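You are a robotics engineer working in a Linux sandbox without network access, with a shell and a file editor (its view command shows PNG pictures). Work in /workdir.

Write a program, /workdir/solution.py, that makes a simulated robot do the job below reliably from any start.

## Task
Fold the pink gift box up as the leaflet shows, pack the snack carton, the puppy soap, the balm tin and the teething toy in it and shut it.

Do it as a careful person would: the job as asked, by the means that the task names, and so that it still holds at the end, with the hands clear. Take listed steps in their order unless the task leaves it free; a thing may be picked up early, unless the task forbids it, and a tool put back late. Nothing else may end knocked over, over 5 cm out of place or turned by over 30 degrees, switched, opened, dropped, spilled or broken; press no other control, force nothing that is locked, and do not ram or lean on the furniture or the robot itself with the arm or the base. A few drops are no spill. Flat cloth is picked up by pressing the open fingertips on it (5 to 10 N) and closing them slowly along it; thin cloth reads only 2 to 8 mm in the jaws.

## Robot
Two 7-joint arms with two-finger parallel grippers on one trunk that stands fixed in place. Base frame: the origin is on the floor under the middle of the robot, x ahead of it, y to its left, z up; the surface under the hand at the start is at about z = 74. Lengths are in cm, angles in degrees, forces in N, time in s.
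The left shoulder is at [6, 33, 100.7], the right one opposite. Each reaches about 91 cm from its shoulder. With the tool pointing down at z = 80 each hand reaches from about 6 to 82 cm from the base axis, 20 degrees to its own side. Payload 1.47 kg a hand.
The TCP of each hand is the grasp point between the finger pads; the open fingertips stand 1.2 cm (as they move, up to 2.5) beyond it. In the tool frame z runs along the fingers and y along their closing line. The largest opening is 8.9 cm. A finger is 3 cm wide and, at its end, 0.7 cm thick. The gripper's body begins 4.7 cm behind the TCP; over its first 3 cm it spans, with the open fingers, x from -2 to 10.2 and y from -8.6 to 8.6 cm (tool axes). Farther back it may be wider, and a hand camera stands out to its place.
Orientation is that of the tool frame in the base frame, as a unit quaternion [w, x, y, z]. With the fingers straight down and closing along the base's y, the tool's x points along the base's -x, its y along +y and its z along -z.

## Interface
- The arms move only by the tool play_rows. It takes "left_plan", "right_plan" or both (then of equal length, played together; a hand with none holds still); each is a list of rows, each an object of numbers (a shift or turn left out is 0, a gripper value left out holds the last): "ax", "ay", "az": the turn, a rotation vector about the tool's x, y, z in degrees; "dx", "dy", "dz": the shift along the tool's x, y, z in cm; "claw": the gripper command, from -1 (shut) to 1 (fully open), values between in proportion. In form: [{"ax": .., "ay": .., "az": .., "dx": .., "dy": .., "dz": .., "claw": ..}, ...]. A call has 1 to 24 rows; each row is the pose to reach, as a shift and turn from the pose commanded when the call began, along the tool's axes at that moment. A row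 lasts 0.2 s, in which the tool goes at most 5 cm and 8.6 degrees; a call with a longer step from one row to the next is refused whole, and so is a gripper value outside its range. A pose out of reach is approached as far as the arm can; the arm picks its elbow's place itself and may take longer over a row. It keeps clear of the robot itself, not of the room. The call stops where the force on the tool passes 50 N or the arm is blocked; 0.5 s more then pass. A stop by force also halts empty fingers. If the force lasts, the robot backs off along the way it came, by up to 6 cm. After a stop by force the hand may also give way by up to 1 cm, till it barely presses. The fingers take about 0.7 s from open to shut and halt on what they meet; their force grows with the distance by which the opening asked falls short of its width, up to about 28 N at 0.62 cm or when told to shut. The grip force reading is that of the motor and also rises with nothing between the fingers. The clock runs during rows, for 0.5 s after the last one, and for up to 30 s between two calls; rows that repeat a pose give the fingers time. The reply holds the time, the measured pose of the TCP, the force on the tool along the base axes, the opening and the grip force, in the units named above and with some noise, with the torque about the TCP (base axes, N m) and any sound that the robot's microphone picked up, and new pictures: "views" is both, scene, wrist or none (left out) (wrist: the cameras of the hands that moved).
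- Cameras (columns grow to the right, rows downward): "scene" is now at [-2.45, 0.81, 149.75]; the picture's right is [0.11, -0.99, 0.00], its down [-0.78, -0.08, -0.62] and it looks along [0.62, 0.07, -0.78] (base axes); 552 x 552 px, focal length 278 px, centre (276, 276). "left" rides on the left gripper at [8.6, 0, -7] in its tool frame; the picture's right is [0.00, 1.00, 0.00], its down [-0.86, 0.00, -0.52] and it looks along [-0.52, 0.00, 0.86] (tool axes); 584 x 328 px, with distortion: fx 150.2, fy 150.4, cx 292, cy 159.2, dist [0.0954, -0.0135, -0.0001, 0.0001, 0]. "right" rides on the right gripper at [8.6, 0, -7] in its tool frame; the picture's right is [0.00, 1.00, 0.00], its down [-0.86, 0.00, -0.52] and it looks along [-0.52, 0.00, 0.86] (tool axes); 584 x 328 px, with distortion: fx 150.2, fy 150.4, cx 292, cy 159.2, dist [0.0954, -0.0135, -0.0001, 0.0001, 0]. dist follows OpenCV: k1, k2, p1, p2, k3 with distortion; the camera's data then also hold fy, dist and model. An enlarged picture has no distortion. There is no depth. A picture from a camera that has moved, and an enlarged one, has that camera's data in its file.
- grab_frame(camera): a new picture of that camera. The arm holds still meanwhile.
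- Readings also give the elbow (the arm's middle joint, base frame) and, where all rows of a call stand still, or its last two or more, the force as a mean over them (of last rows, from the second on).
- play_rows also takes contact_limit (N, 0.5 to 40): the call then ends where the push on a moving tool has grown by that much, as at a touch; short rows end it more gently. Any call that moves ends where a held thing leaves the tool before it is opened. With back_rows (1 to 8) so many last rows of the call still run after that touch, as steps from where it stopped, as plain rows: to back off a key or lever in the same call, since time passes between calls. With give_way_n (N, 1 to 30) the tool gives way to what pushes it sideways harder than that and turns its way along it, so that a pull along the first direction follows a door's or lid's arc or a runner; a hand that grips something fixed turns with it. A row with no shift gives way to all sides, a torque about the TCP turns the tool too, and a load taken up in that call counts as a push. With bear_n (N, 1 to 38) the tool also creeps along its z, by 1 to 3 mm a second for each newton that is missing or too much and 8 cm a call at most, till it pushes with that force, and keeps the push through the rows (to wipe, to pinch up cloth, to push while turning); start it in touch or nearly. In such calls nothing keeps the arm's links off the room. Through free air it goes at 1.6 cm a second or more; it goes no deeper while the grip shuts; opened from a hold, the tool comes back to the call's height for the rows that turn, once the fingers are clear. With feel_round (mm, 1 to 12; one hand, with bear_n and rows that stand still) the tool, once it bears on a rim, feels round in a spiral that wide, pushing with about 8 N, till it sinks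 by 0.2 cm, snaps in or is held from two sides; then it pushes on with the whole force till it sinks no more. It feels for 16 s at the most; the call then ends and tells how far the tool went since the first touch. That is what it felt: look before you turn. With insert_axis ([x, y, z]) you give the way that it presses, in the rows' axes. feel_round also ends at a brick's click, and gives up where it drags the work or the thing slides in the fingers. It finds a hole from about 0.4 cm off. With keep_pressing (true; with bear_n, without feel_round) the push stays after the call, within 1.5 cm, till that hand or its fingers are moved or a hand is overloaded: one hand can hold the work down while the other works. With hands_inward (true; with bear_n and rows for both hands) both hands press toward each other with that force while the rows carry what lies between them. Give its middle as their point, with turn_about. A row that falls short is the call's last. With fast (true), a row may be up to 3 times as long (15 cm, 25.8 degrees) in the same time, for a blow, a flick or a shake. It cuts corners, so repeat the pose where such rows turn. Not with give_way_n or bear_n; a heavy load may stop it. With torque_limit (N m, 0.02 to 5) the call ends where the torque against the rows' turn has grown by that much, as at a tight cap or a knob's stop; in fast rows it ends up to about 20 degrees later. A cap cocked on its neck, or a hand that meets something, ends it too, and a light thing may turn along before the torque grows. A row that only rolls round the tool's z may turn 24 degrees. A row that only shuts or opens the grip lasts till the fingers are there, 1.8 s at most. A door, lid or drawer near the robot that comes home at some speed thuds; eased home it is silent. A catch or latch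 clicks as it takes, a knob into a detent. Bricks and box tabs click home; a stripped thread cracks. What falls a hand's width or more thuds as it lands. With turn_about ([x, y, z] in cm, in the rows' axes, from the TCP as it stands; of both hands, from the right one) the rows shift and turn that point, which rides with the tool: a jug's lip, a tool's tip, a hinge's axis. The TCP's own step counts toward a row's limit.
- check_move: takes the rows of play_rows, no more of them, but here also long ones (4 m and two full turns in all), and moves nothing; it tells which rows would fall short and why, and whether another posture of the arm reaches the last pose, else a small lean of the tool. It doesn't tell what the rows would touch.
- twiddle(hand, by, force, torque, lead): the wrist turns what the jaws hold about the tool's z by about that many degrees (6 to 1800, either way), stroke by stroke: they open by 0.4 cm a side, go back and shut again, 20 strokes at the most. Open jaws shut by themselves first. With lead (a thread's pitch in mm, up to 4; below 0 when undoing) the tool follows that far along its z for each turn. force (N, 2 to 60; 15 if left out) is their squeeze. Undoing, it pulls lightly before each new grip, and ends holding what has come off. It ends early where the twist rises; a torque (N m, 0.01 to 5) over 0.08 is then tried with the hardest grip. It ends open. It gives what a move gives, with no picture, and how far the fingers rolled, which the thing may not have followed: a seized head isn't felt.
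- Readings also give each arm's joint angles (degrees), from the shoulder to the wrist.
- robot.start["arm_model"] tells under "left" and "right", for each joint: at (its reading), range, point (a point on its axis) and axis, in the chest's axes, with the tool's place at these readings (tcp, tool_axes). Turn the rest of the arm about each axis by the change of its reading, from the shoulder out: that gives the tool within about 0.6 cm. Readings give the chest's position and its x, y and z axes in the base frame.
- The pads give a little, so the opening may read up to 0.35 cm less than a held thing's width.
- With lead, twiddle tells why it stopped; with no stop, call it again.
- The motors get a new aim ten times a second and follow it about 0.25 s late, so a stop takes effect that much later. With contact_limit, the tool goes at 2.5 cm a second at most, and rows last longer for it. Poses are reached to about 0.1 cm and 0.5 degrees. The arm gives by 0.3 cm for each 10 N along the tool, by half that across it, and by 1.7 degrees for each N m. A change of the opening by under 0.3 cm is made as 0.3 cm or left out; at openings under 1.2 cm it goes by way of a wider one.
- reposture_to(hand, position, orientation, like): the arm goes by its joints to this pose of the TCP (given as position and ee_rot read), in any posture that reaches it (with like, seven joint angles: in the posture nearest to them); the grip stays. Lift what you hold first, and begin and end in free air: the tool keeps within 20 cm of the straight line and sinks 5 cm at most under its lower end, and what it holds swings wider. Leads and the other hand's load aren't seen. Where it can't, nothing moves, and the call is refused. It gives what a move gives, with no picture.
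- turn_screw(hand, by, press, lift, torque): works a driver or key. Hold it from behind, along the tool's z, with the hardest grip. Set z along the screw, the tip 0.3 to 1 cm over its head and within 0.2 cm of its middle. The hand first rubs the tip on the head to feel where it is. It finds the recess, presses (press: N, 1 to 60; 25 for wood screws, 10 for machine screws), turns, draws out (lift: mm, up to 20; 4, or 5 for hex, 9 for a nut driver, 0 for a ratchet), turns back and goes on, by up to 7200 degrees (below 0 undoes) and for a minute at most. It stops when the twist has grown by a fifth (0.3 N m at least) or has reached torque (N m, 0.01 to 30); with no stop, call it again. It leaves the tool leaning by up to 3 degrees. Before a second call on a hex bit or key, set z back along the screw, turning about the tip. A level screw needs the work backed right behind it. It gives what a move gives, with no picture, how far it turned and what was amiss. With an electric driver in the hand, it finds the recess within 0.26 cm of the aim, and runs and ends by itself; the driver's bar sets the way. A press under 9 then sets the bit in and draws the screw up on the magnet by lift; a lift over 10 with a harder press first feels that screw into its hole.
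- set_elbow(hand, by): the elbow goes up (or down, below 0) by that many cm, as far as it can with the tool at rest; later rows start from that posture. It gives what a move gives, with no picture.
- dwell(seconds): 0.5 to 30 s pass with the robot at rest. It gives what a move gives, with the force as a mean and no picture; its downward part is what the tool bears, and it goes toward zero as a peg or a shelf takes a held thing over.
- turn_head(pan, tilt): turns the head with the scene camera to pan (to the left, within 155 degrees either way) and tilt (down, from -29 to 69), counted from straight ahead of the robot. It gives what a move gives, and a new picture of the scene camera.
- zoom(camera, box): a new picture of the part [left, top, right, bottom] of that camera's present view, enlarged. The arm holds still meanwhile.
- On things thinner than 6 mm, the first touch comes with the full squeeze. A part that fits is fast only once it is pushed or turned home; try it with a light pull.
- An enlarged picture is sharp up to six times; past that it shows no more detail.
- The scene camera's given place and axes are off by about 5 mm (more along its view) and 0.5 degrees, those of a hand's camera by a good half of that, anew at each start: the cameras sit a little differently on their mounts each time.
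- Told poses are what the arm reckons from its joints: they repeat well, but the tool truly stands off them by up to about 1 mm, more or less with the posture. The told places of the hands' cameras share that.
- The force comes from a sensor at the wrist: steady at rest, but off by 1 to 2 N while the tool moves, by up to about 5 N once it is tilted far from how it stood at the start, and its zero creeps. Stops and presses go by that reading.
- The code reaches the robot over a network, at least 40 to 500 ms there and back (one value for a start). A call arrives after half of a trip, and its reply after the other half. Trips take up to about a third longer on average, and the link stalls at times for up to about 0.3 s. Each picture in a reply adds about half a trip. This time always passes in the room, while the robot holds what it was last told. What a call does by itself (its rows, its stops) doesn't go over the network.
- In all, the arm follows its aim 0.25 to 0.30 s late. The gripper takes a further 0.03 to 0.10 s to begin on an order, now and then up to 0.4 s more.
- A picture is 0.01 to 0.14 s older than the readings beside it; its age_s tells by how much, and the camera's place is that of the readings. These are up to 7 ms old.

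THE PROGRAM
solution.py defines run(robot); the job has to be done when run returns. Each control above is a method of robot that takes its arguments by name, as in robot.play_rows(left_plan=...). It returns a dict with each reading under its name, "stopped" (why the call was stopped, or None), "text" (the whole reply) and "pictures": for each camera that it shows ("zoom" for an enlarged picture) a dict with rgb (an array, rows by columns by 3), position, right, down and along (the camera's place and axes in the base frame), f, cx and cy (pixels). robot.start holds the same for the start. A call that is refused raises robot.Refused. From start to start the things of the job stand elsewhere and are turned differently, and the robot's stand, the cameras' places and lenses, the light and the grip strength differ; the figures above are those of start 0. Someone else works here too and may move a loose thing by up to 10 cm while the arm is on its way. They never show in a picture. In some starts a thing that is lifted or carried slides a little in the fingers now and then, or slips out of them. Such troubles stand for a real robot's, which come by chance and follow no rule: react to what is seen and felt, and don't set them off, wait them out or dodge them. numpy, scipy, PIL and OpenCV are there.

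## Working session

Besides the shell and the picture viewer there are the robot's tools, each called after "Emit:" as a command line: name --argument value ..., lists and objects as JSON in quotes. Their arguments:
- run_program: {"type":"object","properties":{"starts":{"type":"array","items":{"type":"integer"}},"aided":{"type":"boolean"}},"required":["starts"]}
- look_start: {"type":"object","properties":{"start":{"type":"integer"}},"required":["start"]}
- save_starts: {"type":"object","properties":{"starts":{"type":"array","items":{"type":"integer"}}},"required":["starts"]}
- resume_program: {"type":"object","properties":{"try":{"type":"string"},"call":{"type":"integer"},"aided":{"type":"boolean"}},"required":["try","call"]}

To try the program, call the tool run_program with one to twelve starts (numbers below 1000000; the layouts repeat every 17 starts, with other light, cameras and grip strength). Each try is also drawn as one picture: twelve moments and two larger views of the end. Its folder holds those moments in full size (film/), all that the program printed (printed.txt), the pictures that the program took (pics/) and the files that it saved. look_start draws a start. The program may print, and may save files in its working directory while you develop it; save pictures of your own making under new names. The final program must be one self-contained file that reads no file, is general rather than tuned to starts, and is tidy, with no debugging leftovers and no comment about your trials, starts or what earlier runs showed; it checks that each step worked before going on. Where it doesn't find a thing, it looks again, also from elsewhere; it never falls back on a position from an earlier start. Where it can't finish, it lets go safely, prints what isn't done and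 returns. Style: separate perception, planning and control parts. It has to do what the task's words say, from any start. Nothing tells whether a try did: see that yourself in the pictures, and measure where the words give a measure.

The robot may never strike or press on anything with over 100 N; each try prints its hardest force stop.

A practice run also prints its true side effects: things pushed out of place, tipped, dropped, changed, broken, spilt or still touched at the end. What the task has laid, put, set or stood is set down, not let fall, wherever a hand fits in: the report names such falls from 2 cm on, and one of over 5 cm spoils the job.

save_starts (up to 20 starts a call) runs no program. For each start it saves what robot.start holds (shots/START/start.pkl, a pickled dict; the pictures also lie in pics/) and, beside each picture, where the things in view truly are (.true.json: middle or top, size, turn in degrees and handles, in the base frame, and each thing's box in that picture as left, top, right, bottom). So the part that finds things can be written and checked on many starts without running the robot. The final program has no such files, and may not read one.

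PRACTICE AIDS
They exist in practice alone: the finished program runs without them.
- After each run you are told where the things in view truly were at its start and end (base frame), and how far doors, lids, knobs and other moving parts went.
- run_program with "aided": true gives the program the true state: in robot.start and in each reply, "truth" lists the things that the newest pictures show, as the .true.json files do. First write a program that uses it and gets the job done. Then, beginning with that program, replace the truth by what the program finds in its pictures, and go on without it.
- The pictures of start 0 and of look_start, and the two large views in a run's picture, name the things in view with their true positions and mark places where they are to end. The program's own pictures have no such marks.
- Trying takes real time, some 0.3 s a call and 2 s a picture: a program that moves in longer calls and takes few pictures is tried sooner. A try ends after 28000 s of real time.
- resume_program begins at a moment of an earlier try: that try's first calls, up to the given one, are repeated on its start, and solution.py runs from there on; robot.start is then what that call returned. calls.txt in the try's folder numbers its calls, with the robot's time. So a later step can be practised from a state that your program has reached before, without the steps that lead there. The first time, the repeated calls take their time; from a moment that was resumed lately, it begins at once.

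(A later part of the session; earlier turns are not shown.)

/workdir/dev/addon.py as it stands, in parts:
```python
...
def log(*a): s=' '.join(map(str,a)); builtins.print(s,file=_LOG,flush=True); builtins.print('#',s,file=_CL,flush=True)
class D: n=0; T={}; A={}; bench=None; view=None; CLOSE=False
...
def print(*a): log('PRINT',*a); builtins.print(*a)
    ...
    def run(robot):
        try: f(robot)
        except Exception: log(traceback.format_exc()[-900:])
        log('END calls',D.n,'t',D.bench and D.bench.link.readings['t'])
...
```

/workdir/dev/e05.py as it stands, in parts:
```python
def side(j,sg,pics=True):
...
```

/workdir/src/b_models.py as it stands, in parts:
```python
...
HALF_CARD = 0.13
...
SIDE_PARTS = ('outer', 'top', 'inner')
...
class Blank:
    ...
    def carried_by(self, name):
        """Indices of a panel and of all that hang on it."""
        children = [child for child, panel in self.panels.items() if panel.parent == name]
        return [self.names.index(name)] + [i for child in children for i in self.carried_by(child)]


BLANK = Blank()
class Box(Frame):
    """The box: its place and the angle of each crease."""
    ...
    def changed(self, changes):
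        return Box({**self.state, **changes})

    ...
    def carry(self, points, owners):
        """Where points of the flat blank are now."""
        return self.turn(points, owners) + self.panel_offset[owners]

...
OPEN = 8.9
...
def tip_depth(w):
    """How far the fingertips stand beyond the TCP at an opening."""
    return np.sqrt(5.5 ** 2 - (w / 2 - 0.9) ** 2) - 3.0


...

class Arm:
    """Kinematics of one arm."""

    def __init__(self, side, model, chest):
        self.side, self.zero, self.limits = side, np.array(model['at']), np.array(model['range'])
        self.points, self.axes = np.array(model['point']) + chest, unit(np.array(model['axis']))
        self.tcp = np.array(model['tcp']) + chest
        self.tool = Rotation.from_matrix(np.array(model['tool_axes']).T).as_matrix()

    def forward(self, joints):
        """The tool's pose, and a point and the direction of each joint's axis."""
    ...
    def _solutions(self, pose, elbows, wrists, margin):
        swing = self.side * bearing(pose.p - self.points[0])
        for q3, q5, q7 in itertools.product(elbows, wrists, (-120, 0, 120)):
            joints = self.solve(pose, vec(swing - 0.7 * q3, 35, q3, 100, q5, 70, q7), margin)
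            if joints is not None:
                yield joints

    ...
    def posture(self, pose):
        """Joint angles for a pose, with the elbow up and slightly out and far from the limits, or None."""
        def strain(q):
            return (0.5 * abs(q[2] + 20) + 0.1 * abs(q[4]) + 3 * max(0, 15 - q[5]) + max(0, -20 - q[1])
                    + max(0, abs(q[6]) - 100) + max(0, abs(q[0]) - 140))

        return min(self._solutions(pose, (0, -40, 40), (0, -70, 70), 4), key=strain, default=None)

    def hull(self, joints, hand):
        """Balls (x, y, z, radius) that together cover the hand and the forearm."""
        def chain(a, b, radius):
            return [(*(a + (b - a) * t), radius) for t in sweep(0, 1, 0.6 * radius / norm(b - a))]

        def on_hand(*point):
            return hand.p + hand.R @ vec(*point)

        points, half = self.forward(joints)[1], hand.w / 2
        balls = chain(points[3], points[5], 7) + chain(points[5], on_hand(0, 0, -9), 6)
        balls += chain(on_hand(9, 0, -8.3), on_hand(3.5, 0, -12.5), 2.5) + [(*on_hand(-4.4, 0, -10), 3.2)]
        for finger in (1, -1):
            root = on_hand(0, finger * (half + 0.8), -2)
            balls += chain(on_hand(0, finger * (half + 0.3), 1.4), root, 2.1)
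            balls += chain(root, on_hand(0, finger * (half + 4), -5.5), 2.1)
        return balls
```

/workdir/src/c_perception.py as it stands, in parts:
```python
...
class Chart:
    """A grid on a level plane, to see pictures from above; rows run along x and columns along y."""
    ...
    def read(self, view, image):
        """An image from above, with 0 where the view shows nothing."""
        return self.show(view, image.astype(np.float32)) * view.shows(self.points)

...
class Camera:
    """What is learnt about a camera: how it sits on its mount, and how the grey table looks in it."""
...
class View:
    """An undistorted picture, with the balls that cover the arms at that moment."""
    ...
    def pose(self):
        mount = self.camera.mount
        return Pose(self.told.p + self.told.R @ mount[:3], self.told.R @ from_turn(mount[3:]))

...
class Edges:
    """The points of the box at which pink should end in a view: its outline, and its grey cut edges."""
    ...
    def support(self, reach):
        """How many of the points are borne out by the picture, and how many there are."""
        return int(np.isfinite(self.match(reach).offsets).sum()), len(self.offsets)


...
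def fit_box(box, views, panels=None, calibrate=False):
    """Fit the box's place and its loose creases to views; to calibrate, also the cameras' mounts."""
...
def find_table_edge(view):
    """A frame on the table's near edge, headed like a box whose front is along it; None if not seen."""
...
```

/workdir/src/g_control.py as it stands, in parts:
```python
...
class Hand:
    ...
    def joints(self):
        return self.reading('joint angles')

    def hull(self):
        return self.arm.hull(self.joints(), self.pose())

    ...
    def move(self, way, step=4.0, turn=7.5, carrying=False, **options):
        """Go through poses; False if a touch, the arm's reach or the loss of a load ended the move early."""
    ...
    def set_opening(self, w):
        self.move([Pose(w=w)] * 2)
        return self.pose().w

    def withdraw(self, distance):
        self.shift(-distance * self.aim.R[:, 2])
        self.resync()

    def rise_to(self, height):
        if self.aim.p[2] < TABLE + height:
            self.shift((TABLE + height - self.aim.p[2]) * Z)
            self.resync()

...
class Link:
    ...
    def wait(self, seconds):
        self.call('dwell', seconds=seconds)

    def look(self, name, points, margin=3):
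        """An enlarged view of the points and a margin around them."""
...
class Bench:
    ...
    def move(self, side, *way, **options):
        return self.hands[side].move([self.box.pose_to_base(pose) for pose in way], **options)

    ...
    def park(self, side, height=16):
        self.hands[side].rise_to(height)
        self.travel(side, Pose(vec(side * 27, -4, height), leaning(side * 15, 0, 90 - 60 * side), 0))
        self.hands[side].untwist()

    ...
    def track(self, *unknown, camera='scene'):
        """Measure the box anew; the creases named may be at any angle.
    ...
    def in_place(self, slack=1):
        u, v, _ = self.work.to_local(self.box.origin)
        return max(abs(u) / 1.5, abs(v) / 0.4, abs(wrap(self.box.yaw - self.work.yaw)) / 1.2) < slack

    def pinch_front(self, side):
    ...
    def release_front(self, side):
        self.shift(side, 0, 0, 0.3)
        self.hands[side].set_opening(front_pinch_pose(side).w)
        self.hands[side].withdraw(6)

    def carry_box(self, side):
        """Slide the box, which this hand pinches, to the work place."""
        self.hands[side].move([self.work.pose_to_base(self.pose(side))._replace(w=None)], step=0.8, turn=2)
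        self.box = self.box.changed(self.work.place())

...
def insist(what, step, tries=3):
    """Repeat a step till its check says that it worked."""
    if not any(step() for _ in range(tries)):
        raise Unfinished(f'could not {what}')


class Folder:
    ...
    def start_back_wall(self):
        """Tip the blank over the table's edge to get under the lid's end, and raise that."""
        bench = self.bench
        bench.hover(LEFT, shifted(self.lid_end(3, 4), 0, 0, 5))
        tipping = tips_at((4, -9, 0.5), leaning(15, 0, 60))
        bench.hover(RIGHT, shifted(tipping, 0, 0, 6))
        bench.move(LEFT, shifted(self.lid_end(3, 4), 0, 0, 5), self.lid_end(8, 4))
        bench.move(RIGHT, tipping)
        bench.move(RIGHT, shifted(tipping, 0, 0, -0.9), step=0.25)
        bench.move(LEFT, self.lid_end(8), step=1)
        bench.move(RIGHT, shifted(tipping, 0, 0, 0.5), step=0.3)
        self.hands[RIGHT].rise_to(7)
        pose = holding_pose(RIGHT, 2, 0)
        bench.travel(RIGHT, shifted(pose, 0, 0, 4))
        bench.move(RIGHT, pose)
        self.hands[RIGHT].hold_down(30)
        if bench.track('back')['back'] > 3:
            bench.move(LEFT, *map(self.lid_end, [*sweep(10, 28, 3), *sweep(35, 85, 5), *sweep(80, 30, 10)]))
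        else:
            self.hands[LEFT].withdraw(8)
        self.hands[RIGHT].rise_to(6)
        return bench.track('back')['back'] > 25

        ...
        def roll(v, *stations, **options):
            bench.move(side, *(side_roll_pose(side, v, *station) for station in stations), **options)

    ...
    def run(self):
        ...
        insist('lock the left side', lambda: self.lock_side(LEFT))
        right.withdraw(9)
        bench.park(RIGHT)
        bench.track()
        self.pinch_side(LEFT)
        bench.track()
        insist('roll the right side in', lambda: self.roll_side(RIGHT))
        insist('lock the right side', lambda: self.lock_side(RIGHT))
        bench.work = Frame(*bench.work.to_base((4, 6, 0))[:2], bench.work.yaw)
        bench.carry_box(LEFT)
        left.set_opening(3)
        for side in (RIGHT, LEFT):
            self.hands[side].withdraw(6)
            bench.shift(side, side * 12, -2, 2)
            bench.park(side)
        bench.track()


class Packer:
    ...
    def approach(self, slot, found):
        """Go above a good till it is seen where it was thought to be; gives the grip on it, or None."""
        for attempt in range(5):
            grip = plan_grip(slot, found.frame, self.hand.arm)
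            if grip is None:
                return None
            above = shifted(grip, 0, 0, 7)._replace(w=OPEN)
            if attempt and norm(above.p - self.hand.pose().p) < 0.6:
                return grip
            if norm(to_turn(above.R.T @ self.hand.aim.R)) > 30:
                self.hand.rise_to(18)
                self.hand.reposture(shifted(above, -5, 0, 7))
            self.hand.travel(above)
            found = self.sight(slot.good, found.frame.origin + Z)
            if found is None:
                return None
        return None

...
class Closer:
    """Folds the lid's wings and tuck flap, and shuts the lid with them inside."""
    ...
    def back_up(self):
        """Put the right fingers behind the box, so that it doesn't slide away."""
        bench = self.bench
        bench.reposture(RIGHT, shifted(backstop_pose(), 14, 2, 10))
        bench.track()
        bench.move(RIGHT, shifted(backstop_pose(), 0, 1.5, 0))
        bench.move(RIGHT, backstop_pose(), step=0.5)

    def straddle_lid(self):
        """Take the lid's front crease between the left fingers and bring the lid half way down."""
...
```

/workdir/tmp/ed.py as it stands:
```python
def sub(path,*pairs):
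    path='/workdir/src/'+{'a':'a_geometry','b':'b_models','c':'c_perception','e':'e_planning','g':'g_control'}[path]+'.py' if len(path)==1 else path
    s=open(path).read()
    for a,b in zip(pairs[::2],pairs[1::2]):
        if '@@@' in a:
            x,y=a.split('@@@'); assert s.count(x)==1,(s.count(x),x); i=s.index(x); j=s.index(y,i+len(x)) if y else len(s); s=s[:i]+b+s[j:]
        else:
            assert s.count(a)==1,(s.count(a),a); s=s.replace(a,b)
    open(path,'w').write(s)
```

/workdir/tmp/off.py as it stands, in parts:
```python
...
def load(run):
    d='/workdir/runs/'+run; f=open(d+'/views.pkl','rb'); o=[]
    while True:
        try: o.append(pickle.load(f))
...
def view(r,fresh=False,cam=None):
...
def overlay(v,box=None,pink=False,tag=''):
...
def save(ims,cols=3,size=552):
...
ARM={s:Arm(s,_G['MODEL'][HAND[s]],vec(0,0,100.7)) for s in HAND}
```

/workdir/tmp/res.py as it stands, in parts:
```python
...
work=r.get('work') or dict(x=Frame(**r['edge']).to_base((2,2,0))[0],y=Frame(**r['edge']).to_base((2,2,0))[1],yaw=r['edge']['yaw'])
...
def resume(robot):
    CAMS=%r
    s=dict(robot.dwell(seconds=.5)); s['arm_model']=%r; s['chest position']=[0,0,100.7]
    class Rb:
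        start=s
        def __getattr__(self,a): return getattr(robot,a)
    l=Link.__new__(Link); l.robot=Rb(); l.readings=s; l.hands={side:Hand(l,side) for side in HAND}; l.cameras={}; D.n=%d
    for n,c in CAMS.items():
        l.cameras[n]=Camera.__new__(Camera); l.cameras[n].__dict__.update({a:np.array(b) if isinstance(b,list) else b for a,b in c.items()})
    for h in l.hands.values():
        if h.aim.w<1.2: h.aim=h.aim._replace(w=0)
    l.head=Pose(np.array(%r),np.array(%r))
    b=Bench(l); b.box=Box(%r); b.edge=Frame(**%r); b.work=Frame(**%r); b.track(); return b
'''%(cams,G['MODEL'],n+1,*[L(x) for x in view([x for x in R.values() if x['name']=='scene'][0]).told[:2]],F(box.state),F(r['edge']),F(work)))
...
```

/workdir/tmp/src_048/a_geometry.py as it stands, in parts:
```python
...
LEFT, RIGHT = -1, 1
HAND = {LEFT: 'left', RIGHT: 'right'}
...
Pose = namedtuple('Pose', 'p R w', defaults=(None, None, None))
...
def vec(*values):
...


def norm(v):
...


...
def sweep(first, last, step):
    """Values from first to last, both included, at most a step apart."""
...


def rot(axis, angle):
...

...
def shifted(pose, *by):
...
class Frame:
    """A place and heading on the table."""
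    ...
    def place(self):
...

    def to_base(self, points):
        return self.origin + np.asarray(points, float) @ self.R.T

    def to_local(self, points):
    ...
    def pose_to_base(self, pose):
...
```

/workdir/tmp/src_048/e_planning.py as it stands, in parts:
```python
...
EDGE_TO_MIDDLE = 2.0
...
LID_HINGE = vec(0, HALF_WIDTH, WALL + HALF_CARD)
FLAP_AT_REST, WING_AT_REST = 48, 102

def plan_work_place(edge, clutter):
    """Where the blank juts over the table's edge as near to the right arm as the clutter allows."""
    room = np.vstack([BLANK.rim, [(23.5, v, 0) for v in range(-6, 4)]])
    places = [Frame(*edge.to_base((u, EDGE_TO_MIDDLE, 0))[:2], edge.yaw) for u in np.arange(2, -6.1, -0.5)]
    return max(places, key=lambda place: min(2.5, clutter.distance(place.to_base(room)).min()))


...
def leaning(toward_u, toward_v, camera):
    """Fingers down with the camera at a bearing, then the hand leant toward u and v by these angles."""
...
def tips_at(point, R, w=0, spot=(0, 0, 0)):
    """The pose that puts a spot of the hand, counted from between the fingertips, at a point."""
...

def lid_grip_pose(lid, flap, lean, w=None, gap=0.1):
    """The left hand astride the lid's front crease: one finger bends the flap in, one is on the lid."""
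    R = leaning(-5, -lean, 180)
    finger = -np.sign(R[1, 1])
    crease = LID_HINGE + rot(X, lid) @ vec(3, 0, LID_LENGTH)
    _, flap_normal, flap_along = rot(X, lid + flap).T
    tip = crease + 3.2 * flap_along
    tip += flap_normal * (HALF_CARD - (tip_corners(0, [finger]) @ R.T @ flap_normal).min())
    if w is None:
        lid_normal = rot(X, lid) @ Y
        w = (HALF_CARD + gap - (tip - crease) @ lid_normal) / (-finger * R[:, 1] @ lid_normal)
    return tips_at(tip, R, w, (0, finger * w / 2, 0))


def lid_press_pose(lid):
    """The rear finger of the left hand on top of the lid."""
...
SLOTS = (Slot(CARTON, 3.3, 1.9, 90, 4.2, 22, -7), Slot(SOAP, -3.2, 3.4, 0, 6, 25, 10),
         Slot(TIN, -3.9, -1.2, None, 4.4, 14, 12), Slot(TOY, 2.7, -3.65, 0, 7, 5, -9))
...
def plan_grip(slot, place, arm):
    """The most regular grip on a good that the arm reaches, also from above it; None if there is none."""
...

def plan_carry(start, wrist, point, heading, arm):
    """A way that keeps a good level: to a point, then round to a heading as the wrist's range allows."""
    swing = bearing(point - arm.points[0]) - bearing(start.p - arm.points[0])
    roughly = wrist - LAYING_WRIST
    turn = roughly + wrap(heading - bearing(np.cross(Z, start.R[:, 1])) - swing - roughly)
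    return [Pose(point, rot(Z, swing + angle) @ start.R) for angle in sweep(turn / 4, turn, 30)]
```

```bash
cd /workdir && cat > tmp/t1.py <<'E'
exec(open('/workdir/tmp/off.py').read())
for k in range(17):
    d='/workdir/shots/%d'%k; s=pickle.load(open(d+'/start.pkl','rb'))
    T={t['name']:t for t in (lambda j:j if isinstance(j,list) else j['things'])(json.load(open(d+'/pics/000_scene.true.json')))}
    p=s['pictures']['scene']; v=View(Camera('scene',p,[1]*6),p,[b for sd,h in HAND.items() for b in ARM[sd].hull(vec(*s[h+'_joint angles']),Pose(vec(*s[h+'_position']),Rotation.from_quat(np.roll(s[h+'_ee_rot'],-1)).as_matrix(),8.9))])
    e=find_table_edge(v) or Frame(40,20,-90)
    W=Frame(*e.to_base((6,8,0))[:2],e.yaw)
    box=Box({**W.place(),'back':90,'front':90,**{f'{h} {p}':90 for h in('left','right') for p in SIDE_PARTS+('front ear','back ear')}})
    pts=box.carry(BLANK.points,BLANK.owners); o=[]
    for sl in SLOTS:
        t=T.get(sl.good.name)
        if not t: continue
        g=plan_grip(sl,Frame(*t['centre'][:2],t['yaw'],74.8),ARM[RIGHT]); gap=99
        for h in(0,7):
            gg=shifted(g,0,0,h)._replace(w=8.9); H=np.array(ARM[RIGHT].hull(ARM[RIGHT].posture(gg) if ARM[RIGHT].posture(gg) is not None else next(ARM[RIGHT]._solutions(gg,(-10,),(0,),0)),gg))
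            gap=min(gap,(norm(pts[:,None]-H[:,:3])-H[:,3]).min())
        o.append('(%d,%d) %.0f'%(*W.to_local(vec(*t['centre']))[:2],gap))
    print(k,*o,sep='  ')
E
python3 tmp/t1.py
```

```text
0  (27,17) 4  (34,15) 18  (24,24) 9  (17,26) 10
1  (32,15) 8  (27,21) 11  (30,8) 8  (35,3) 13
2  (32,13) 11  (31,21) 14  (26,8) 5  (28,1) 6
3  (38,18) 20  (44,23) 21  (31,21) 12  (25,16) 6
4  (28,22) 10  (35,18) 15  (28,30) 15  (22,34) 14
5  (38,12) 16  (43,18) 18  (30,13) 11  (25,7) 3
6  (38,19) 18  (36,27) 22  (33,13) 14  (36,6) 13
7  (30,12) 9  (31,4) 8  (36,17) 16  (35,24) 20
8  (24,14) 3  (22,6) 1  (31,16) 12  (33,23) 15
9  (32,22) 16  (37,28) 17  (24,22) 8  (20,16) 2
10  (38,9) 12  (42,2) 19  (42,15) 21  (39,22) 22
11  (31,22) 19  (33,15) 12  (37,28) 20  (35,35) 20
12  (22,16) 7  (18,10) -4  (30,16) 11  (34,22) 15
13  (42,14) 20  (45,21) 22  (34,13) 14  (31,6) 11
14  (32,18) 12  (33,25) 15  (25,14) 7  (24,7) 5
15  (29,28) 23  (25,34) 13  (26,21) 9  (31,15) 11
16  (28,11) 7  (26,19) 10  (23,6) 0  (25,0) 5
```

```bash
cd /workdir && python3 - <<'E'
exec(open('/workdir/tmp/ed.py').read())
sub('b','    def hull(self, joints, hand):@@@','''    def forearm_hull(self, joints):
        tool, points, _ = self.forward(joints)
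        return chain(points[3], points[5], 7) + chain(points[5], tool.p - 9 * tool.R[:, 2], 6)


''','class Arm:','''def chain(a, b, radius):
    """A row of balls (x, y, z, radius); a hull is a list of balls that together cover something."""
    return [(*(a + (b - a) * t), radius) for t in sweep(0, 1, 0.6 * radius / norm(b - a))]


def hand_hull(pose):
    def on_hand(*point):
        return pose.p + pose.R @ vec(*point)

    balls = [(*on_hand(0, 0, -9), 6), (*on_hand(-4.4, 0, -10), 3.2)]
    balls += chain(on_hand(9, 0, -8.3), on_hand(3.5, 0, -12.5), 2.5)
    for finger in (1, -1):
        root = on_hand(0, finger * (pose.w / 2 + 0.8), -2)
        balls += chain(on_hand(0, finger * (pose.w / 2 + 0.3), 1.4), root, 2.1)
        balls += chain(root, on_hand(0, finger * (pose.w / 2 + 4), -5.5), 2.1)
    return balls


class Arm:''')
sub('a','''    def to_base(self, points):''','''    def moved(self, u, v):
        return Frame(*self.to_base((u, v, 0))[:2], self.yaw)

    def to_base(self, points):''')
sub('e','[Frame(*edge.to_base((u, EDGE_TO_MIDDLE, 0))[:2], edge.yaw) for u','[edge.moved(u, EDGE_TO_MIDDLE) for u',
'def lid_grip_pose(lid, flap, lean, w=None, gap=0.1):','def lid_grip_pose(lid, flap, lean, w=None, gap=0.1, radius=3.2):',
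'crease + 3.2 * flap_along','crease + radius * flap_along',
'''    """The rear finger of the left hand on top of the lid."""@@@def backstop''','''    """The rear finger of the left hand on top of the lid, the other one well before the front wall."""
    R = leaning(-5, -13, 180)
    return tips_at(LID_HINGE + rot(X, lid) @ vec(3, HALF_CARD, 6.4), R, 8.6, (0, 4.3 * np.sign(R[1, 1]), 0))


''','def plan_carry(','''def plan_room(box, grip):
    """How far the box has to go to the left for the hand to get down to a grip."""
    points = box.carry(BLANK.points, BLANK.owners)[::3, None]
    balls = np.vstack([hand_hull(shifted(grip, 0, 0, height)._replace(w=OPEN)) for height in (0, 7, 14)])

    def gap(shift):
        return min(0.5, (norm(points - shift * box.R[:, 0] - balls[:, :3]) - balls[:, 3]).min())

    return max(range(0, 15, 2), key=gap)


def plan_carry(''')
sub('g','self.arm.hull(self.joints(), self.pose())','self.arm.forearm_hull(self.joints()) + hand_hull(self.pose())',
'    def carry_box(self, side):@@@    def let_go','''    def drag_box(self, place):
        """Slide the box, which the left hand pinches, to a place."""
        self.hands[LEFT].move([place.pose_to_base(self.pose(LEFT))._replace(w=None)], step=0.8, turn=2)
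        self.box = self.box.changed(place.place())

    def bring_box(self, place):
        """Take the box by its front wall and slide it to a place."""
        if self.pinch_front(LEFT):
            self.track()
            self.drag_box(place)
            self.release_front(LEFT)
        self.park(LEFT)
        self.track()

    def realign(self, slack):
        """Bring the box back to the work place if it has strayed."""
        def fetch():
            if not self.in_place(slack):
                self.bring_box(self.work)
            return self.in_place(slack)

        insist('bring the box back into place', fetch)

''','''        bench.work = Frame(*bench.work.to_base((4, 6, 0))[:2], bench.work.yaw)
        bench.carry_box(LEFT)
''','''        bench.work = bench.work.moved(4, 6)
        bench.drag_box(bench.work)
''','''        for attempt in range(5):
            grip = plan_grip(slot, found.frame, self.hand.arm)
            if grip is None:
                return None
''','''        for attempt in range(5):
            grip = plan_grip(slot, found.frame, self.hand.arm)
            if grip is None:
                return None
            shift = plan_room(self.bench.box, grip)
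            if shift:
                self.bench.bring_box(self.bench.box.moved(-shift - 1, 0))
''','    def straddle_lid(self):@@@    def run(self):\n        bench = self.bench\n        bench.realign(8)','''    def tuck_flap(self):
        """Astride the lid's front crease, bend the flap in and lower it behind the front wall."""
        bench, lid = self.bench, self.bench.box['lid']
        if lid < 20:
            stations = ((lid, FLAP_AT_REST, 0, 0), (lid + 2, 70, 0, 0), (lid + 3, 88, 0, 0),
                        (lid + 3, 88, 0, 4.6), (lid + 5, 104, 0, 4.6), (lid + 8, 104, 0), (lid / 2 + 20, 96, 0),
                        (lid / 4 + 32, 88, 0), (40, 92, 8), (48, 100, 14))
        else:
            stations = ((lid - 5, 60, 8), (lid, 75, 10), (lid / 2 + 24, 88, 12), (48, 100, 14))
        way = [lid_grip_pose(*station) for station in stations]
        self.hands[LEFT].rise_to(way[0].p[2] + 4)
        bench.move(LEFT, shifted(way[0], 0, 0, 4))
        bench.move(LEFT, *way, step=0.55)
        bench.move(LEFT, *(lid_grip_pose(50, flap, 17, gap=0.3) for flap in (110, 118, 122)), step=0.3)
        way = [lid_grip_pose(lid, 122, 18, gap=0.3) for lid in (56, 62, 68)]
        return bench.move(LEFT, *way, lid_grip_pose(76, 114, 13, radius=2.1), step=0.3, contact_limit=8)

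    def press_lid(self):
        for lid in (78, 85, 91):
            self.bench.move(LEFT, lid_press_pose(lid), step=0.3, contact_limit=12)
        self.wait(5)

    def is_shut(self):
        """Look at the lid from the side."""
        bench = self.bench
        bench.move(RIGHT, Pose(vec(18, 0, 16), leaning(37, 0, 0), OPEN))
        bench.box = bench.box.changed({'lid': 55, 'flap': 60})
        if bench.track('lid', camera='right')['lid'] > FLAP_ENTERS:
            bench.box = bench.box.changed({'flap': 180 - bench.box['lid']})
            bench.track(camera='right')
        return bench.box['lid'] > 86 and bench.agreement > 0.85

    def shut_lid(self):
        bench, hand = self.bench, self.hands[LEFT]
        tucked = bench.box['lid'] > FLAP_ENTERS
        self.back_up()
        if tucked:
            bench.move(LEFT, shifted(lid_press_pose(78), 0, 0, 7))
        if tucked or self.tuck_flap():
            self.press_lid()
        hand.set_opening(OPEN)
        hand.withdraw(8)
        bench.shift(LEFT, -20, 0, 6)
        bench.shift(RIGHT, 12, 2, 6)
        return self.is_shut()

''','''        bench = self.bench
        bench.realign(8)''','''        bench = self.bench
        bench.realign(3)''')
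sub('e','FLAP_AT_REST, WING_AT_REST = 48, 102','FLAP_AT_REST, WING_AT_REST, FLAP_ENTERS = 48, 102, 70')
sub('/workdir/tmp/res.py',"l.cameras={};","l.cameras={}; l.clicks=0;","b.track(); return b","b.table_top=Chart((b.edge.origin[0]+2,b.edge.origin[0]+50),(-38,55),75.5); b.track(); return b")
sub('/workdir/tmp/off.py',"ARM={s:","Arm.hull=lambda a,j,p: a.forearm_hull(j)+hand_hull(p)\nARM={s:")
E
python3 - <<'E'
exec(open('/workdir/tmp/off.py').read())
lid=0
def show(n,p):
    t=p.p+p.R[:,2]*tip_depth(p.w); print(n,'w %.2f'%p.w,'tips',(t+p.R[:,1]*p.w/2)[1:],(t-p.R[:,1]*p.w/2)[1:])
for st in ((lid + 3, 88, 0, 4.6), (lid + 5, 104, 0, 4.6), (lid + 8, 104, 0), (lid / 2 + 20, 96, 0),(32,88,0),(68,122,18,None,.3),(76,114,13,None,.1,2.1)): show(st,lid_grip_pose(*st))
for l in (78,91): show(l,lid_press_pose(l))
E
cat dev/addon.py | head -70
```

```text
(3, 88, 0, 4.6) w 4.60 tips [ 6.7  17.55] [ 2.1  17.55]
(5, 104, 0, 4.6) w 4.60 tips [ 6.44 16.42] [ 1.84 16.42]
(8, 104, 0) w 3.40 tips [ 4.69 16.19] [ 1.29 16.19]
(20.0, 96, 0) w 3.65 tips [ 2.7  15.41] [-0.94 15.41]
(32, 88, 0) w 4.04 tips [ 1.04 14.16] [-2.99 14.16]
(68, 122, 18, None, 0.3) w 4.99 tips [0.49 8.6 ] [-4.26  7.06]
(76, 114, 13, None, 0.1, 2.1) w 4.85 tips [-0.23  7.71] [-4.95  6.62]
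78 w 8.60 tips [-0.33  7.41] [-8.71  5.48]
91 w 8.60 tips [-0.5   5.97] [-8.88  4.04]


# ---------------- dev add-on
import inspect, pickle, builtins, traceback, time
np.set_printoptions(precision=2, suppress=True, linewidth=200)
_LOG=open('log.txt','w'); _CL=open('detail.txt','w'); _PK=open('views.pkl','wb')
def log(*a): s=' '.join(map(str,a)); builtins.print(s,file=_LOG,flush=True); builtins.print('#',s,file=_CL,flush=True)
class D: n=0; T={}; A={}; bench=None; view=None; CLOSE=False
_NM={'front wall':'front','back wall':'back','lid':'lid','tuck flap':'flap'}
for s_ in('right','left'):
    for a_,b_ in(('front ear',)*2,('back ear',)*2,('outer wall','outer'),('wall top','top'),('inner wall','inner'),('lid wing','wing')): _NM[s_+' '+a_]=s_+' '+b_
def short(n): return n if ' ' not in n else n[0].upper()+''.join(w[0] for w in n.split()[1:])
def caller():
    f=inspect.currentframe(); o=[]
    while f:
        if type(f.f_locals.get('self')).__name__ in('Bench','Folder','Packer','Closer') and f.f_code.co_name not in('move','shift','run','<lambda>','_track','roll','<genexpr>'): o.append(f.f_code.co_name)
        f=f.f_back
    return '.'.join(o[::-1])
_call0=Link.call
def _call(self,control,**k):
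    try: r=_call0(self,control,**k)
    except self.robot.Refused as e: D.n+=1; log(D.n,caller(),'REFUSED',str(e)[:200]); raise
    D.n+=1; ch=[]
    if control=='zoom': D.pic=r['pictures']['zoom']
    for t in r.get('truth') or []:
        o=D.T.get(t['name']); D.T[t['name']]=t
        if 'now' in t:
            n=_NM[t['name'][14:]]
            if abs(t['now']-D.A.get(n,0))>1.4: ch.append('%s=%.0f'%(short(n),t['now'])); D.A[n]=t['now']
        elif o and 'centre' in t and (norm(vec(*o['centre'])-t['centre'])>.11 or o.get('tilt')!=t.get('tilt')): ch.append('%s(%s,%s,%s y%d t%s)'%(t['name'].split()[-1],*t['centre'],t['yaw'],t.get('tilt')))
    skip=('stops so far','t:','left_','right_','chest','head pan','left joints allow','right joints allow')
    ex=' | '.join(l for l in r['text'].split('\n') if l and not l.startswith(skip)) if control!='zoom' else ''
    ex=ex.replace("the force on the tool changed by as much as was asked; the commanded pose now lies on the row's line, as far along as the tool got",'TOUCH').replace('; the commanded pose is now the measured one','')
    h='left' if 'left_plan' in k else 'right' if 'right_plan' in k else k.get('hand')
    if control!='zoom': builtins.print(D.n,caller(),*([h[0].upper(),'F%.0f,%.0f,%.0f'%tuple(r[h+'_ft_force']),'w%.2f'%r[h+'_width']] if h else [control]),*ch,*(['|'+','.join('%d'%q for q in r[h+'_joint angles'])] if h else []),file=_CL,flush=True)
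    if ex: log(D.n,caller(),ex[:150])
    return r
Link.call=_call
_move0=Hand.move
def _move(self,way,*a,**k):
    way=list(way); goal=self._rows(way,4,7.5)[-1]; ok=_move0(self,way,*a,**k); e=norm(self.pose().p-goal.p); er=norm(to_turn(self.pose().R.T@goal.R))
    if ok and 'bear_n' not in k and (e>1.2 or er>5): log(D.n,caller(),self.name,'SHORT %.1f cm %.0f deg'%(e,er),self.reading('joint angles').round())
    return ok
Hand.move=_move
_look0=Link.look
def _look(self,name,*a,**k):
    v=D.view=_look0(self,name,*a,**k); b=D.bench
    pickle.dump(dict(pic={**D.pic,'rgb':cv2.imencode('.jpg',D.pic['rgb'],[cv2.IMWRITE_JPEG_QUALITY,96,cv2.IMWRITE_JPEG_SAMPLING_FACTOR,cv2.IMWRITE_JPEG_SAMPLING_FACTOR_444])[1]},n=D.n,who=caller(),name=name,hull=v.hull,cams={n:dict(c.__dict__) for n,c in self.cameras.items()},state=b and b.box and b.box.state,edge=b and b.edge and b.edge.place(),work=b and b.work and b.work.place(),truth=dict(D.T),hands={s:tuple(h.pose()) for s,h in self.hands.items()}),_PK); _PK.flush()
    return v
Link.look=_look
def boxerr(box):
    t=D.T.get('pink gift box')
    return 'e(%.2f %.2f %.1f)'%(*(box.origin[:2]-t['centre'][:2]),wrap(box.yaw-t['yaw'])) if t else ''
_track0=Bench.track
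def _track(self,*u,**k):
    b=_track0(self,*u,**k); w=self.work or b; tr={_NM[n[14:]]:t['now'] for n,t in D.T.items() if 'now' in t}
    an=['%s=%.0f%s'%(short(n),b[n],'/%.0f'%tr[n] if n in tr else '') for n in BLANK.names[1:] if n in u or (n in tr and abs(tr[n]-b[n])>5 and n in b.loose_creases())]
    if D.CLOSE and u and 'ear' in u[0]:
        v=D.view; self.link.look('scene',b.outlines()[BLANK.names.index(u[0])],7); D.view=v
    log(D.n,caller(),'%.1f %.1f %.1f'%(*w.to_local(b.origin)[:2],wrap(b.yaw-w.yaw)),boxerr(b),'%.2f'%_ag0(b,D.view),*an)
    return b
Bench.track=_track
_init0=Bench.__init__
def _init(self,*a): _init0(self,*a); D.bench=self
Bench.__init__=_init
_ag0=agreement
def agreement(box,view):
    a=_ag0(box,view)
    if a<.8: log(D.n,caller(),'NOFIT',view.camera.name,'%.2f'%a,boxerr(box))
    return a
```

```bash
cd /workdir && sed -n 71,110p dev/addon.py | cut -c1-220; cat > dev/x3.py <<'E'
@guarded
def run(robot):
    b=resume(robot); insist('shut',Closer(b).shut_lid); b.park(RIGHT)
E
python3 tmp/dry.py 1 5 2>&1 | tail -3; python3 tmp/res.py 048_start24 349; ./mk state x3
```

```text
_survey0=Bench.survey
def _survey(self):
    _survey0(self); log('edge %.1f %.1f work'%(self.edge.origin[0],self.edge.yaw),self.work.origin[:2],boxerr(self.box))
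    cv2.imwrite('clutter.png',np.clip(self.clutter.distances*40,0,255).astype(np.uint8)[::-1,::-1])
Bench.survey=_survey
def print(*a): log('PRINT',*a); builtins.print(*a)
def guarded(f):
    def run(robot):
        try: f(robot)
        except Exception: log(traceback.format_exc()[-900:])
        log('END calls',D.n,'t',D.bench and D.bench.link.readings['t'])
    return run
_fg0=find_good
def find_good(good,view,chart):
    g=_fg0(good,view,chart); t=D.T.get(good.name)
    log(D.n,caller(),good.name.split()[1],*([g.on,D.bench.box.to_local(g.frame.origin)[:2]]+(['e',g.frame.origin[:2]-t['centre'][:2],'%.0f'%wrap(g.frame.yaw-t['yaw'],180)] if t else []) if g else ['NOT FOUND']))
    return g
_holds0=Packer.holds
def _holds(self): builtins.print('   grip',self.hand.reading('gripper_force'),self.hand.pose().w,file=_CL); return _holds0(self)
Packer.holds=_holds
  File "/workdir/tmp/dry.py", line 60, in find_good
    return Sighting(Frame(*t['centre'][:2],t['yaw'],74.8),'board')
TypeError: Sighting.__new__() missing 1 required positional argument: 'on'
344 fold_wing.track.measure {'front': 91.2, 'back': 85.9, 'lid': 3.2, 'flap': 48.0, 'left front ear': 91.8, 'left back ear': 87.9, 'left outer': 90.0, 'left top': 90.0, 'left inner': 90.0, 'left wing': 103.5, 'right front ear': 89.1, 'right back ear': 87.5, 'right outer': 90.0, 'right top': 90.0, 'right inner': 90.0, 'right wing': 102.1, 'x': 48.3, 'y': 14.0, 'yaw': -91.2}
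1897 solution.py
```

Emit:
resume_program --try "048_start24" --call 349 --aided true

```text
start 24: the program ran to its end; ended at 814 s after 38 calls; force stops 0; side effects: none; picture: runs/049_start24/film.png
truly, at the start (base frame, cm): pink gift box middle [57.5, 24.4, 74.1], turned -43.0 degrees; snack carton middle [60.7, -16.8, 75.8], turned 67.0 degrees; pink gift box inside top [57.8, 24.6, 74.3], turned -43.0 degrees; puppy soap middle [52.9, -17.8, 75.7], turned 74.0 degrees; balm tin middle [65.7, -22.9, 75.7], turned 70.0 degrees; teething toy middle [73.0, -21.6, 75.7], turned 75.0 degrees; pink gift box back wall middle [63.5, 30.8, 74.1], turned to -0.0 degrees (shut 90.0, open 0.0); pink gift box left back ear middle [55.4, 38.3, 74.1], turned to 0.0 degrees (shut 90.0, open 0.0); pink gift box left outer wall middle [48.9, 32.4, 74.1], turned to -0.0 degrees (shut 90.0, open 0.0); pink gift box lid middle [69.5, 37.0, 74.1], turned to -0.0 degrees (shut 90.0, open 0.0); pink gift box left wall top middle [46.6, 34.7, 74.1], turned to 0.0 degrees (shut 90.0, open 0.0); pink gift box right back ear middle [71.5, 23.0, 74.1], turned to 0.0 degrees (shut 90.0, open 0.0); pink gift box left lid wing middle [62.4, 43.9, 74.1], turned to 0.0 degrees (shut 90.0, open 0.0); pink gift box front wall middle [51.5, 18.0, 74.1], turned to 0.0 degrees (shut 90.0, open 0.0); pink gift box right outer wall middle [66.0, 16.3, 74.1], turned to -0.0 degrees (shut 90.0, open 0.0); gift goods board middle [63.0, -19.3, 74.6], turned 70.0 degrees
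truly, at the end (base frame, cm): pink gift box middle [49.3, 14.7, 74.1], turned -101.0 degrees; snack carton middle [50.6, 10.3, 75.3], turned 168.0 degrees; pink gift box inside top [49.7, 14.6, 74.3], turned -101.0 degrees; puppy soap middle [53.6, 17.3, 75.2], turned 79.0 degrees; balm tin middle [49.7, 19.1, 75.2], turned 87.0 degrees; teething toy middle [45.7, 12.7, 75.2], turned 78.0 degrees; pink gift box left lid wing middle [51.9, 21.6, 83.9], turned to 101.8 degrees (shut 90.0, open 0.0); pink gift box tuck flap middle [47.0, 15.2, 89.4], turned to 68.5 degrees (shut 90.0, open 0.0); pink gift box right lid wing middle [49.0, 7.3, 83.9], turned to 101.8 degrees (shut 90.0, open 0.0); pink gift box left wall top middle [51.0, 23.0, 79.9], turned to 93.6 degrees (shut 90.0, open 0.0); pink gift box right wall top middle [47.6, 6.3, 79.9], turned to 93.2 degrees (shut 90.0, open 0.0); pink gift box right outer wall middle [47.5, 6.0, 77.1], turned to 89.5 degrees (shut 90.0, open 0.0); pink gift box right front ear middle [44.3, 7.0, 77.0], turned to 89.5 degrees (shut 90.0, open 0.0); pink gift box left front ear middle [47.7, 23.7, 77.0], turned to 89.5 degrees (shut 90.0, open 0.0); pink gift box right inner wall middle [47.7, 6.7, 77.1], turned to 86.3 degrees (shut 90.0, open 0.0); pink gift box left outer wall middle [51.0, 23.4, 77.1], turned to 89.5 degrees (shut 90.0, open 0.0)
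truly, parts that move: pink gift box back wall turns from 90 (shut) to 0 (open) degrees: -0 at the start, -0.9 to 148.4 on the way, 89 at the end; pink gift box left back ear turns from 90 (shut) to 0 (open) degrees: 0 at the start, -28.9 to 148.1 on the way, 89.5 at the end; pink gift box left outer wall turns from 90 (shut) to 0 (open) degrees: -0 at the start, -0 to 90.4 on the way, 89.5 at the end; pink gift box lid turns from 90 (shut) to 0 (open) degrees: -0 at the start, -3.8 to 62.9 on the way, 31.8 at the end; pink gift box left wall top turns from 90 (shut) to 0 (open) degrees: 0 at the start, 0 to 129.4 on the way, 93.6 at the end; pink gift box right back ear turns from 90 (shut) to 0 (open) degrees: 0 at the start, -28.9 to 146.5 on the way, 89.5 at the end; pink gift box left lid wing turns from 90 (shut) to 0 (open) degrees: 0 at the start, 0 to 172 on the way, 101.8 at the end; pink gift box front wall turns from 90 (shut) to 0 (open) degrees: 0 at the start, -0.2 to 153 on the way, 89.2 at the end
```

```bash
cd /workdir && sed -i 's/Sighting(Frame/Sighting(1,Frame/g' tmp/dry.py; cat > tmp/dt <<'E'
#!/bin/bash
# dt run pattern : short detail
grep -E "$2" /workdir/runs/$1/detail.txt | grep -v "back_up" | sed -E 's/(carton|soap|tin|toy)\([^)]*\) ?//g; s/\|.*//; s/shut_lid\.?//; s/\(left hand\)//' | cut -c1-120
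E
chmod +x tmp/dt; tmp/dt 049_start24 shut_lid | grep -v " R F"; tail -3 runs/049_start24/log.txt | cut -c1-200
```

```text
357 tuck_flap L F1,0,-0 w2.41 Rfe=90 
358 tuck_flap L F-0,0,-0 w0.00 
359 tuck_flap L F-1,-1,4 w4.55 flap=90 lid=-4 
360 tuck_flap L F-1,0,4 w4.40 flap=98 back=91 lid=29 
361 tuck_flap L F-2,2,3 w4.29 flap=104 lid=26 
# 361 tuck_flap stopped in row 5 : the held thing left the tool
362 tuck_flap L F-4,1,10 w4.29 flap=109 
363 tuck_flap L F-4,2,5 w4.92 box(48.3,13.9,75.0 y-92 t8) flap=106 back=88 lid=45 
# 363 tuck_flap stopped in row 9 : TOUCH
364  L F-6,2,8 w8.73 box(48.4,13.7,75.6 y-92 t14) flap=116 lid=36 
365  L F-0,1,-1 w8.88 box(48.6,14.3,74.1 y-95 t0) flap=64 lid=18 
366  L F0,1,-0 w8.88 
# 369 is_shut 0.0 0.7 -5.4 e(0.12 -0.32 -0.4) 0.98 lid=18/18 Rfe=84/90 Rbe=83/90
375 tuck_flap L F-0,0,-0 w0.00 
376 tuck_flap L F-2,0,4 w3.96 box(48.4,14.4,74.7 y-96 t5) flap=105 lid=24 
377 tuck_flap L F-4,2,5 w4.40 box(48.7,14.3,74.3 y-96 t1) lid=40 
378 tuck_flap L F-6,0,6 w4.11 box(48.8,14.3,74.6 y-96 t4) flap=115 lid=45 
379 tuck_flap L F-4,2,5 w5.51 box(48.9,14.4,75.3 y-97 t11) flap=100 lid=60 
# 379 tuck_flap stopped in row 14 : TOUCH
380  L F-10,5,12 w8.44 box(49.4,14.3,76.2 y-100 t21) flap=116 lid=63 
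381  L F0,1,-1 w8.88 box(49.3,14.7,74.1 y-101 t0) flap=68 lid=32 
382  L F0,1,-1 w8.88 
# 385 is_shut -0.5 1.4 -11.8 e(0.05 -0.18 -0.8) 0.88 lid=95/32 flap=63/68 Rfe=82/90 Rbe=80/90
# 386 is_shut -0.5 1.4 -11.8 e(0.06 -0.18 -0.8) 0.88 lid=93/32 flap=85/68 Rfe=81/90 Rbe=80/90
385 shut_lid.is_shut -0.5 1.4 -11.8 e(0.05 -0.18 -0.8) 0.88 lid=95/32 flap=63/68 Rfe=82/90 Rbe=80/90
386 shut_lid.is_shut -0.5 1.4 -11.8 e(0.06 -0.18 -0.8) 0.88 lid=93/32 flap=85/68 Rfe=81/90 Rbe=80/90
END calls 387 t 813.9
```

```bash
cd /workdir && cat > dev/x4.py <<'E'
@guarded
def run(robot):
    b=resume(robot); c=Closer(b); ims=[]
    b.move(RIGHT, Pose(vec(22, 2, 11), leaning(55, 0, 0), OPEN))
    lid=b.track('lid',camera='right')['lid']
    stations = ((lid, FLAP_AT_REST, 0, 0), (lid + 2, 70, 0, 0), (lid + 3, 88, 0, 0),
                        (lid + 3, 88, 0, 4.6), (lid + 5, 104, 0, 4.6), (lid + 8, 104, 0), (lid / 2 + 20, 96, 0),
                        (lid / 4 + 32, 88, 0))
    way = [lid_grip_pose(*station) for station in stations]
    b.hands[LEFT].rise_to(way[0].p[2] + 4)
    b.move(LEFT, shifted(way[0], 0, 0, 4))
    for p in way:
        b.move(LEFT,p,step=.55)
        b.link.look('right',b.box.to_base([(3,2,14)]),8); log('st',{k:v for k,v in D.A.items() if k in('lid','flap','back')})
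E
./mk state x4; python3 tmp/dry.py 1 5 2>&1 | tail -3
```

```text
1908 solution.py
start 5
Not done: shut the box (could not shut the lid).
  calls 409 t 893
```

Emit:
resume_program --try "048_start24" --call 349 --aided true

```text
start 24: the program ran to its end; ended at 758 s after 22 calls; force stops 0; side effects: gift box flap is still touched; picture: runs/050_start24/film.png
truly, at the start (base frame, cm): pink gift box middle [57.5, 24.4, 74.1], turned -43.0 degrees; snack carton middle [60.7, -16.8, 75.8], turned 67.0 degrees; pink gift box inside top [57.8, 24.6, 74.3], turned -43.0 degrees; puppy soap middle [52.9, -17.8, 75.7], turned 74.0 degrees; balm tin middle [65.7, -22.9, 75.7], turned 70.0 degrees; teething toy middle [73.0, -21.6, 75.7], turned 75.0 degrees; pink gift box back wall middle [63.5, 30.8, 74.1], turned to -0.0 degrees (shut 90.0, open 0.0); pink gift box left back ear middle [55.4, 38.3, 74.1], turned to 0.0 degrees (shut 90.0, open 0.0); pink gift box left outer wall middle [48.9, 32.4, 74.1], turned to -0.0 degrees (shut 90.0, open 0.0); pink gift box lid middle [69.5, 37.0, 74.1], turned to -0.0 degrees (shut 90.0, open 0.0); pink gift box left wall top middle [46.6, 34.7, 74.1], turned to 0.0 degrees (shut 90.0, open 0.0); pink gift box right back ear middle [71.5, 23.0, 74.1], turned to 0.0 degrees (shut 90.0, open 0.0); pink gift box left lid wing middle [62.4, 43.9, 74.1], turned to 0.0 degrees (shut 90.0, open 0.0); pink gift box front wall middle [51.5, 18.0, 74.1], turned to 0.0 degrees (shut 90.0, open 0.0); pink gift box right outer wall middle [66.0, 16.3, 74.1], turned to -0.0 degrees (shut 90.0, open 0.0); gift goods board middle [63.0, -19.3, 74.6], turned 70.0 degrees
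truly, at the end (base frame, cm): pink gift box middle [48.2, 14.0, 74.1], turned -91.0 degrees; snack carton middle [50.2, 10.0, 75.3], turned 179.0 degrees; pink gift box inside top [48.6, 14.0, 74.3], turned -91.0 degrees; puppy soap middle [51.6, 17.2, 75.2], turned 89.0 degrees; balm tin middle [47.1, 18.0, 75.2], turned 99.0 degrees; teething toy middle [44.5, 11.2, 75.2], turned 89.0 degrees; pink gift box tuck flap middle [45.2, 14.0, 88.1], turned to 86.6 degrees (shut 90.0, open 0.0); pink gift box lid middle [50.7, 13.9, 84.7], turned to 33.3 degrees (shut 90.0, open 0.0); pink gift box right lid wing middle [48.8, 6.7, 83.6], turned to 102.0 degrees (shut 90.0, open 0.0); pink gift box right wall top middle [48.0, 5.4, 79.9], turned to 93.8 degrees (shut 90.0, open 0.0); pink gift box left lid wing middle [49.0, 21.2, 83.6], turned to 101.9 degrees (shut 90.0, open 0.0); pink gift box right inner wall middle [48.1, 5.8, 77.1], turned to 86.3 degrees (shut 90.0, open 0.0); pink gift box right outer wall middle [48.0, 5.1, 77.1], turned to 89.6 degrees (shut 90.0, open 0.0); pink gift box front wall middle [42.3, 14.0, 77.0], turned to 89.8 degrees (shut 90.0, open 0.0); pink gift box right front ear middle [44.8, 5.5, 76.9], turned to 89.5 degrees (shut 90.0, open 0.0); pink gift box right back ear middle [51.3, 5.4, 76.9], turned to 89.5 degrees (shut 90.0, open 0.0)
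truly, parts that move: pink gift box back wall turns from 90 (shut) to 0 (open) degrees: -0 at the start, -0 to 91.3 on the way, 91.3 at the end; pink gift box left back ear turns from 90 (shut) to 0 (open) degrees: 0 at the start, 0 to 0 on the way, 0 at the end; pink gift box left outer wall turns from 90 (shut) to 0 (open) degrees: -0 at the start, -0 to 89.6 on the way, 89.6 at the end; pink gift box lid turns from 90 (shut) to 0 (open) degrees: -0 at the start, -1.1 to 33.3 on the way, 33.3 at the end; pink gift box left wall top turns from 90 (shut) to 0 (open) degrees: 0 at the start, 0 to 94.5 on the way, 94.5 at the end; pink gift box right back ear turns from 90 (shut) to 0 (open) degrees: 0 at the start, 0 to 89.5 on the way, 89.5 at the end; pink gift box left lid wing turns from 90 (shut) to 0 (open) degrees: 0 at the start, 0 to 101.9 on the way, 101.9 at the end; pink gift box front wall turns from 90 (shut) to 0 (open) degrees: 0 at the start, 0 to 89.8 on the way, 89.8 at the end
```

```bash
cd /workdir && cat > tmp/t2.py <<'E'
exec(open('/workdir/tmp/off.py').read())
R=load(sys.argv[1]); L=list(R.items())[-int(sys.argv[2]):]
save([overlay(view(r),tag=n) for n,r in L],4,370)
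E
python3 tmp/t2.py 050_start24 8; tmp/dt 050_start24 " L F|lid=" | cut -c1-80
```

```text
# 353  0.3 0.1 -0.3 e(-0.10 -0.34 0.7) 0.91 front=95/90 lid=1/-1
354  L F0,0,-1 w2.41 Ro=90 Rbe=90 Ri=86 Rfe=90 
355  L F0,0,-0 w0.00 
356  L F0,0,0 w0.00 
358  L F0,1,1 w0.00 flap=61 lid=5 
360  L F-0,1,4 w0.00 flap=82 
362  L F-1,1,4 w4.59 
364  L F-1,1,5 w4.59 flap=101 lid=8 
366  L F-0,1,3 w3.37 lid=10 
368  L F-0,1,3 w3.66 flap=94 lid=21 back=91 
370  L F-0,1,2 w4.00 flap=87 lid=33 
```

View /workdir/tmp/a.png

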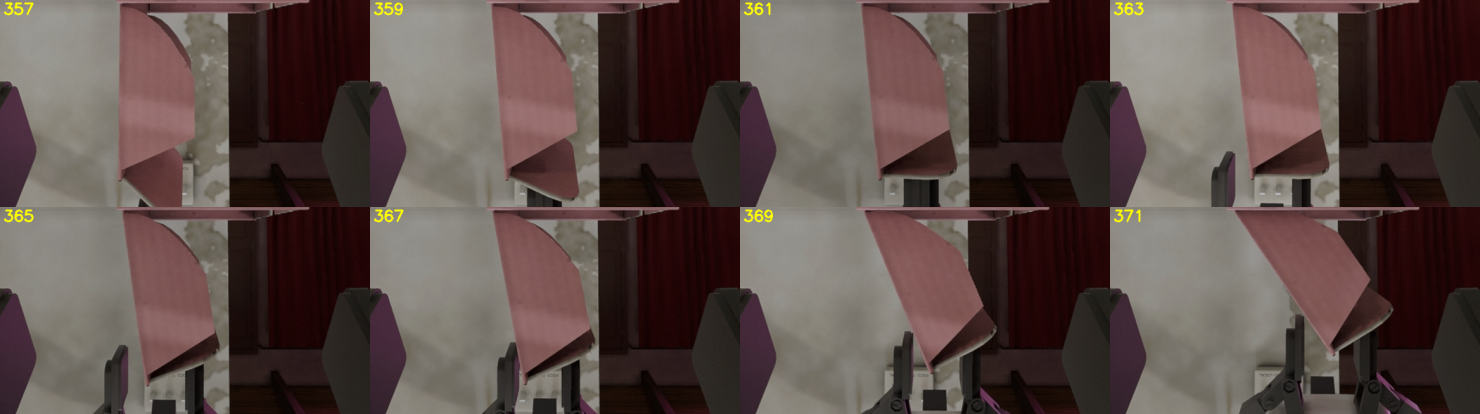

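```bash
cd /workdir && cat > tmp/t1.py <<'E'
exec(open('/workdir/tmp/off.py').read())
R=load('049_start24'); print([(n,r['who'][9:],r['name']) for n,r in R.items() if n>382])
r=R[385]; v=view(r); b=Box(r['state'])
moved=BLANK.carried_by('lid'); b1=fit_box(b,[v],[i for i in range(len(BLANK.names)) if i not in moved])
print(b1.place(),b1['back'],b1['front'])
print([(a,Edges(b1.changed({'lid':a}),v).support(.25)) for a in (20,24,28,32,36,40,60,80,90,95)])
save([overlay(v,b1.changed({'lid':32})),overlay(v,Box(R[386]['state'])),overlay(v,pink=True)],3,480)
E
python3 tmp/t1.py
```

```text
[(385, 'is_shut.track.measure', 'right'), (386, 'is_shut.track.measure', 'right')]
{'x': np.float64(49.30038208191639), 'y': np.float64(14.50614120072714), 'yaw': np.float64(-101.46864061425133)} 87.78769955409692 90.0534879451041
[(20, (194, 229)), (24, (218, 266)), (28, (202, 217)), (32, (204, 209)), (36, (211, 217)), (40, (234, 258)), (60, (198, 274)), (80, (212, 306)), (90, (255, 327)), (95, (263, 299))]
```

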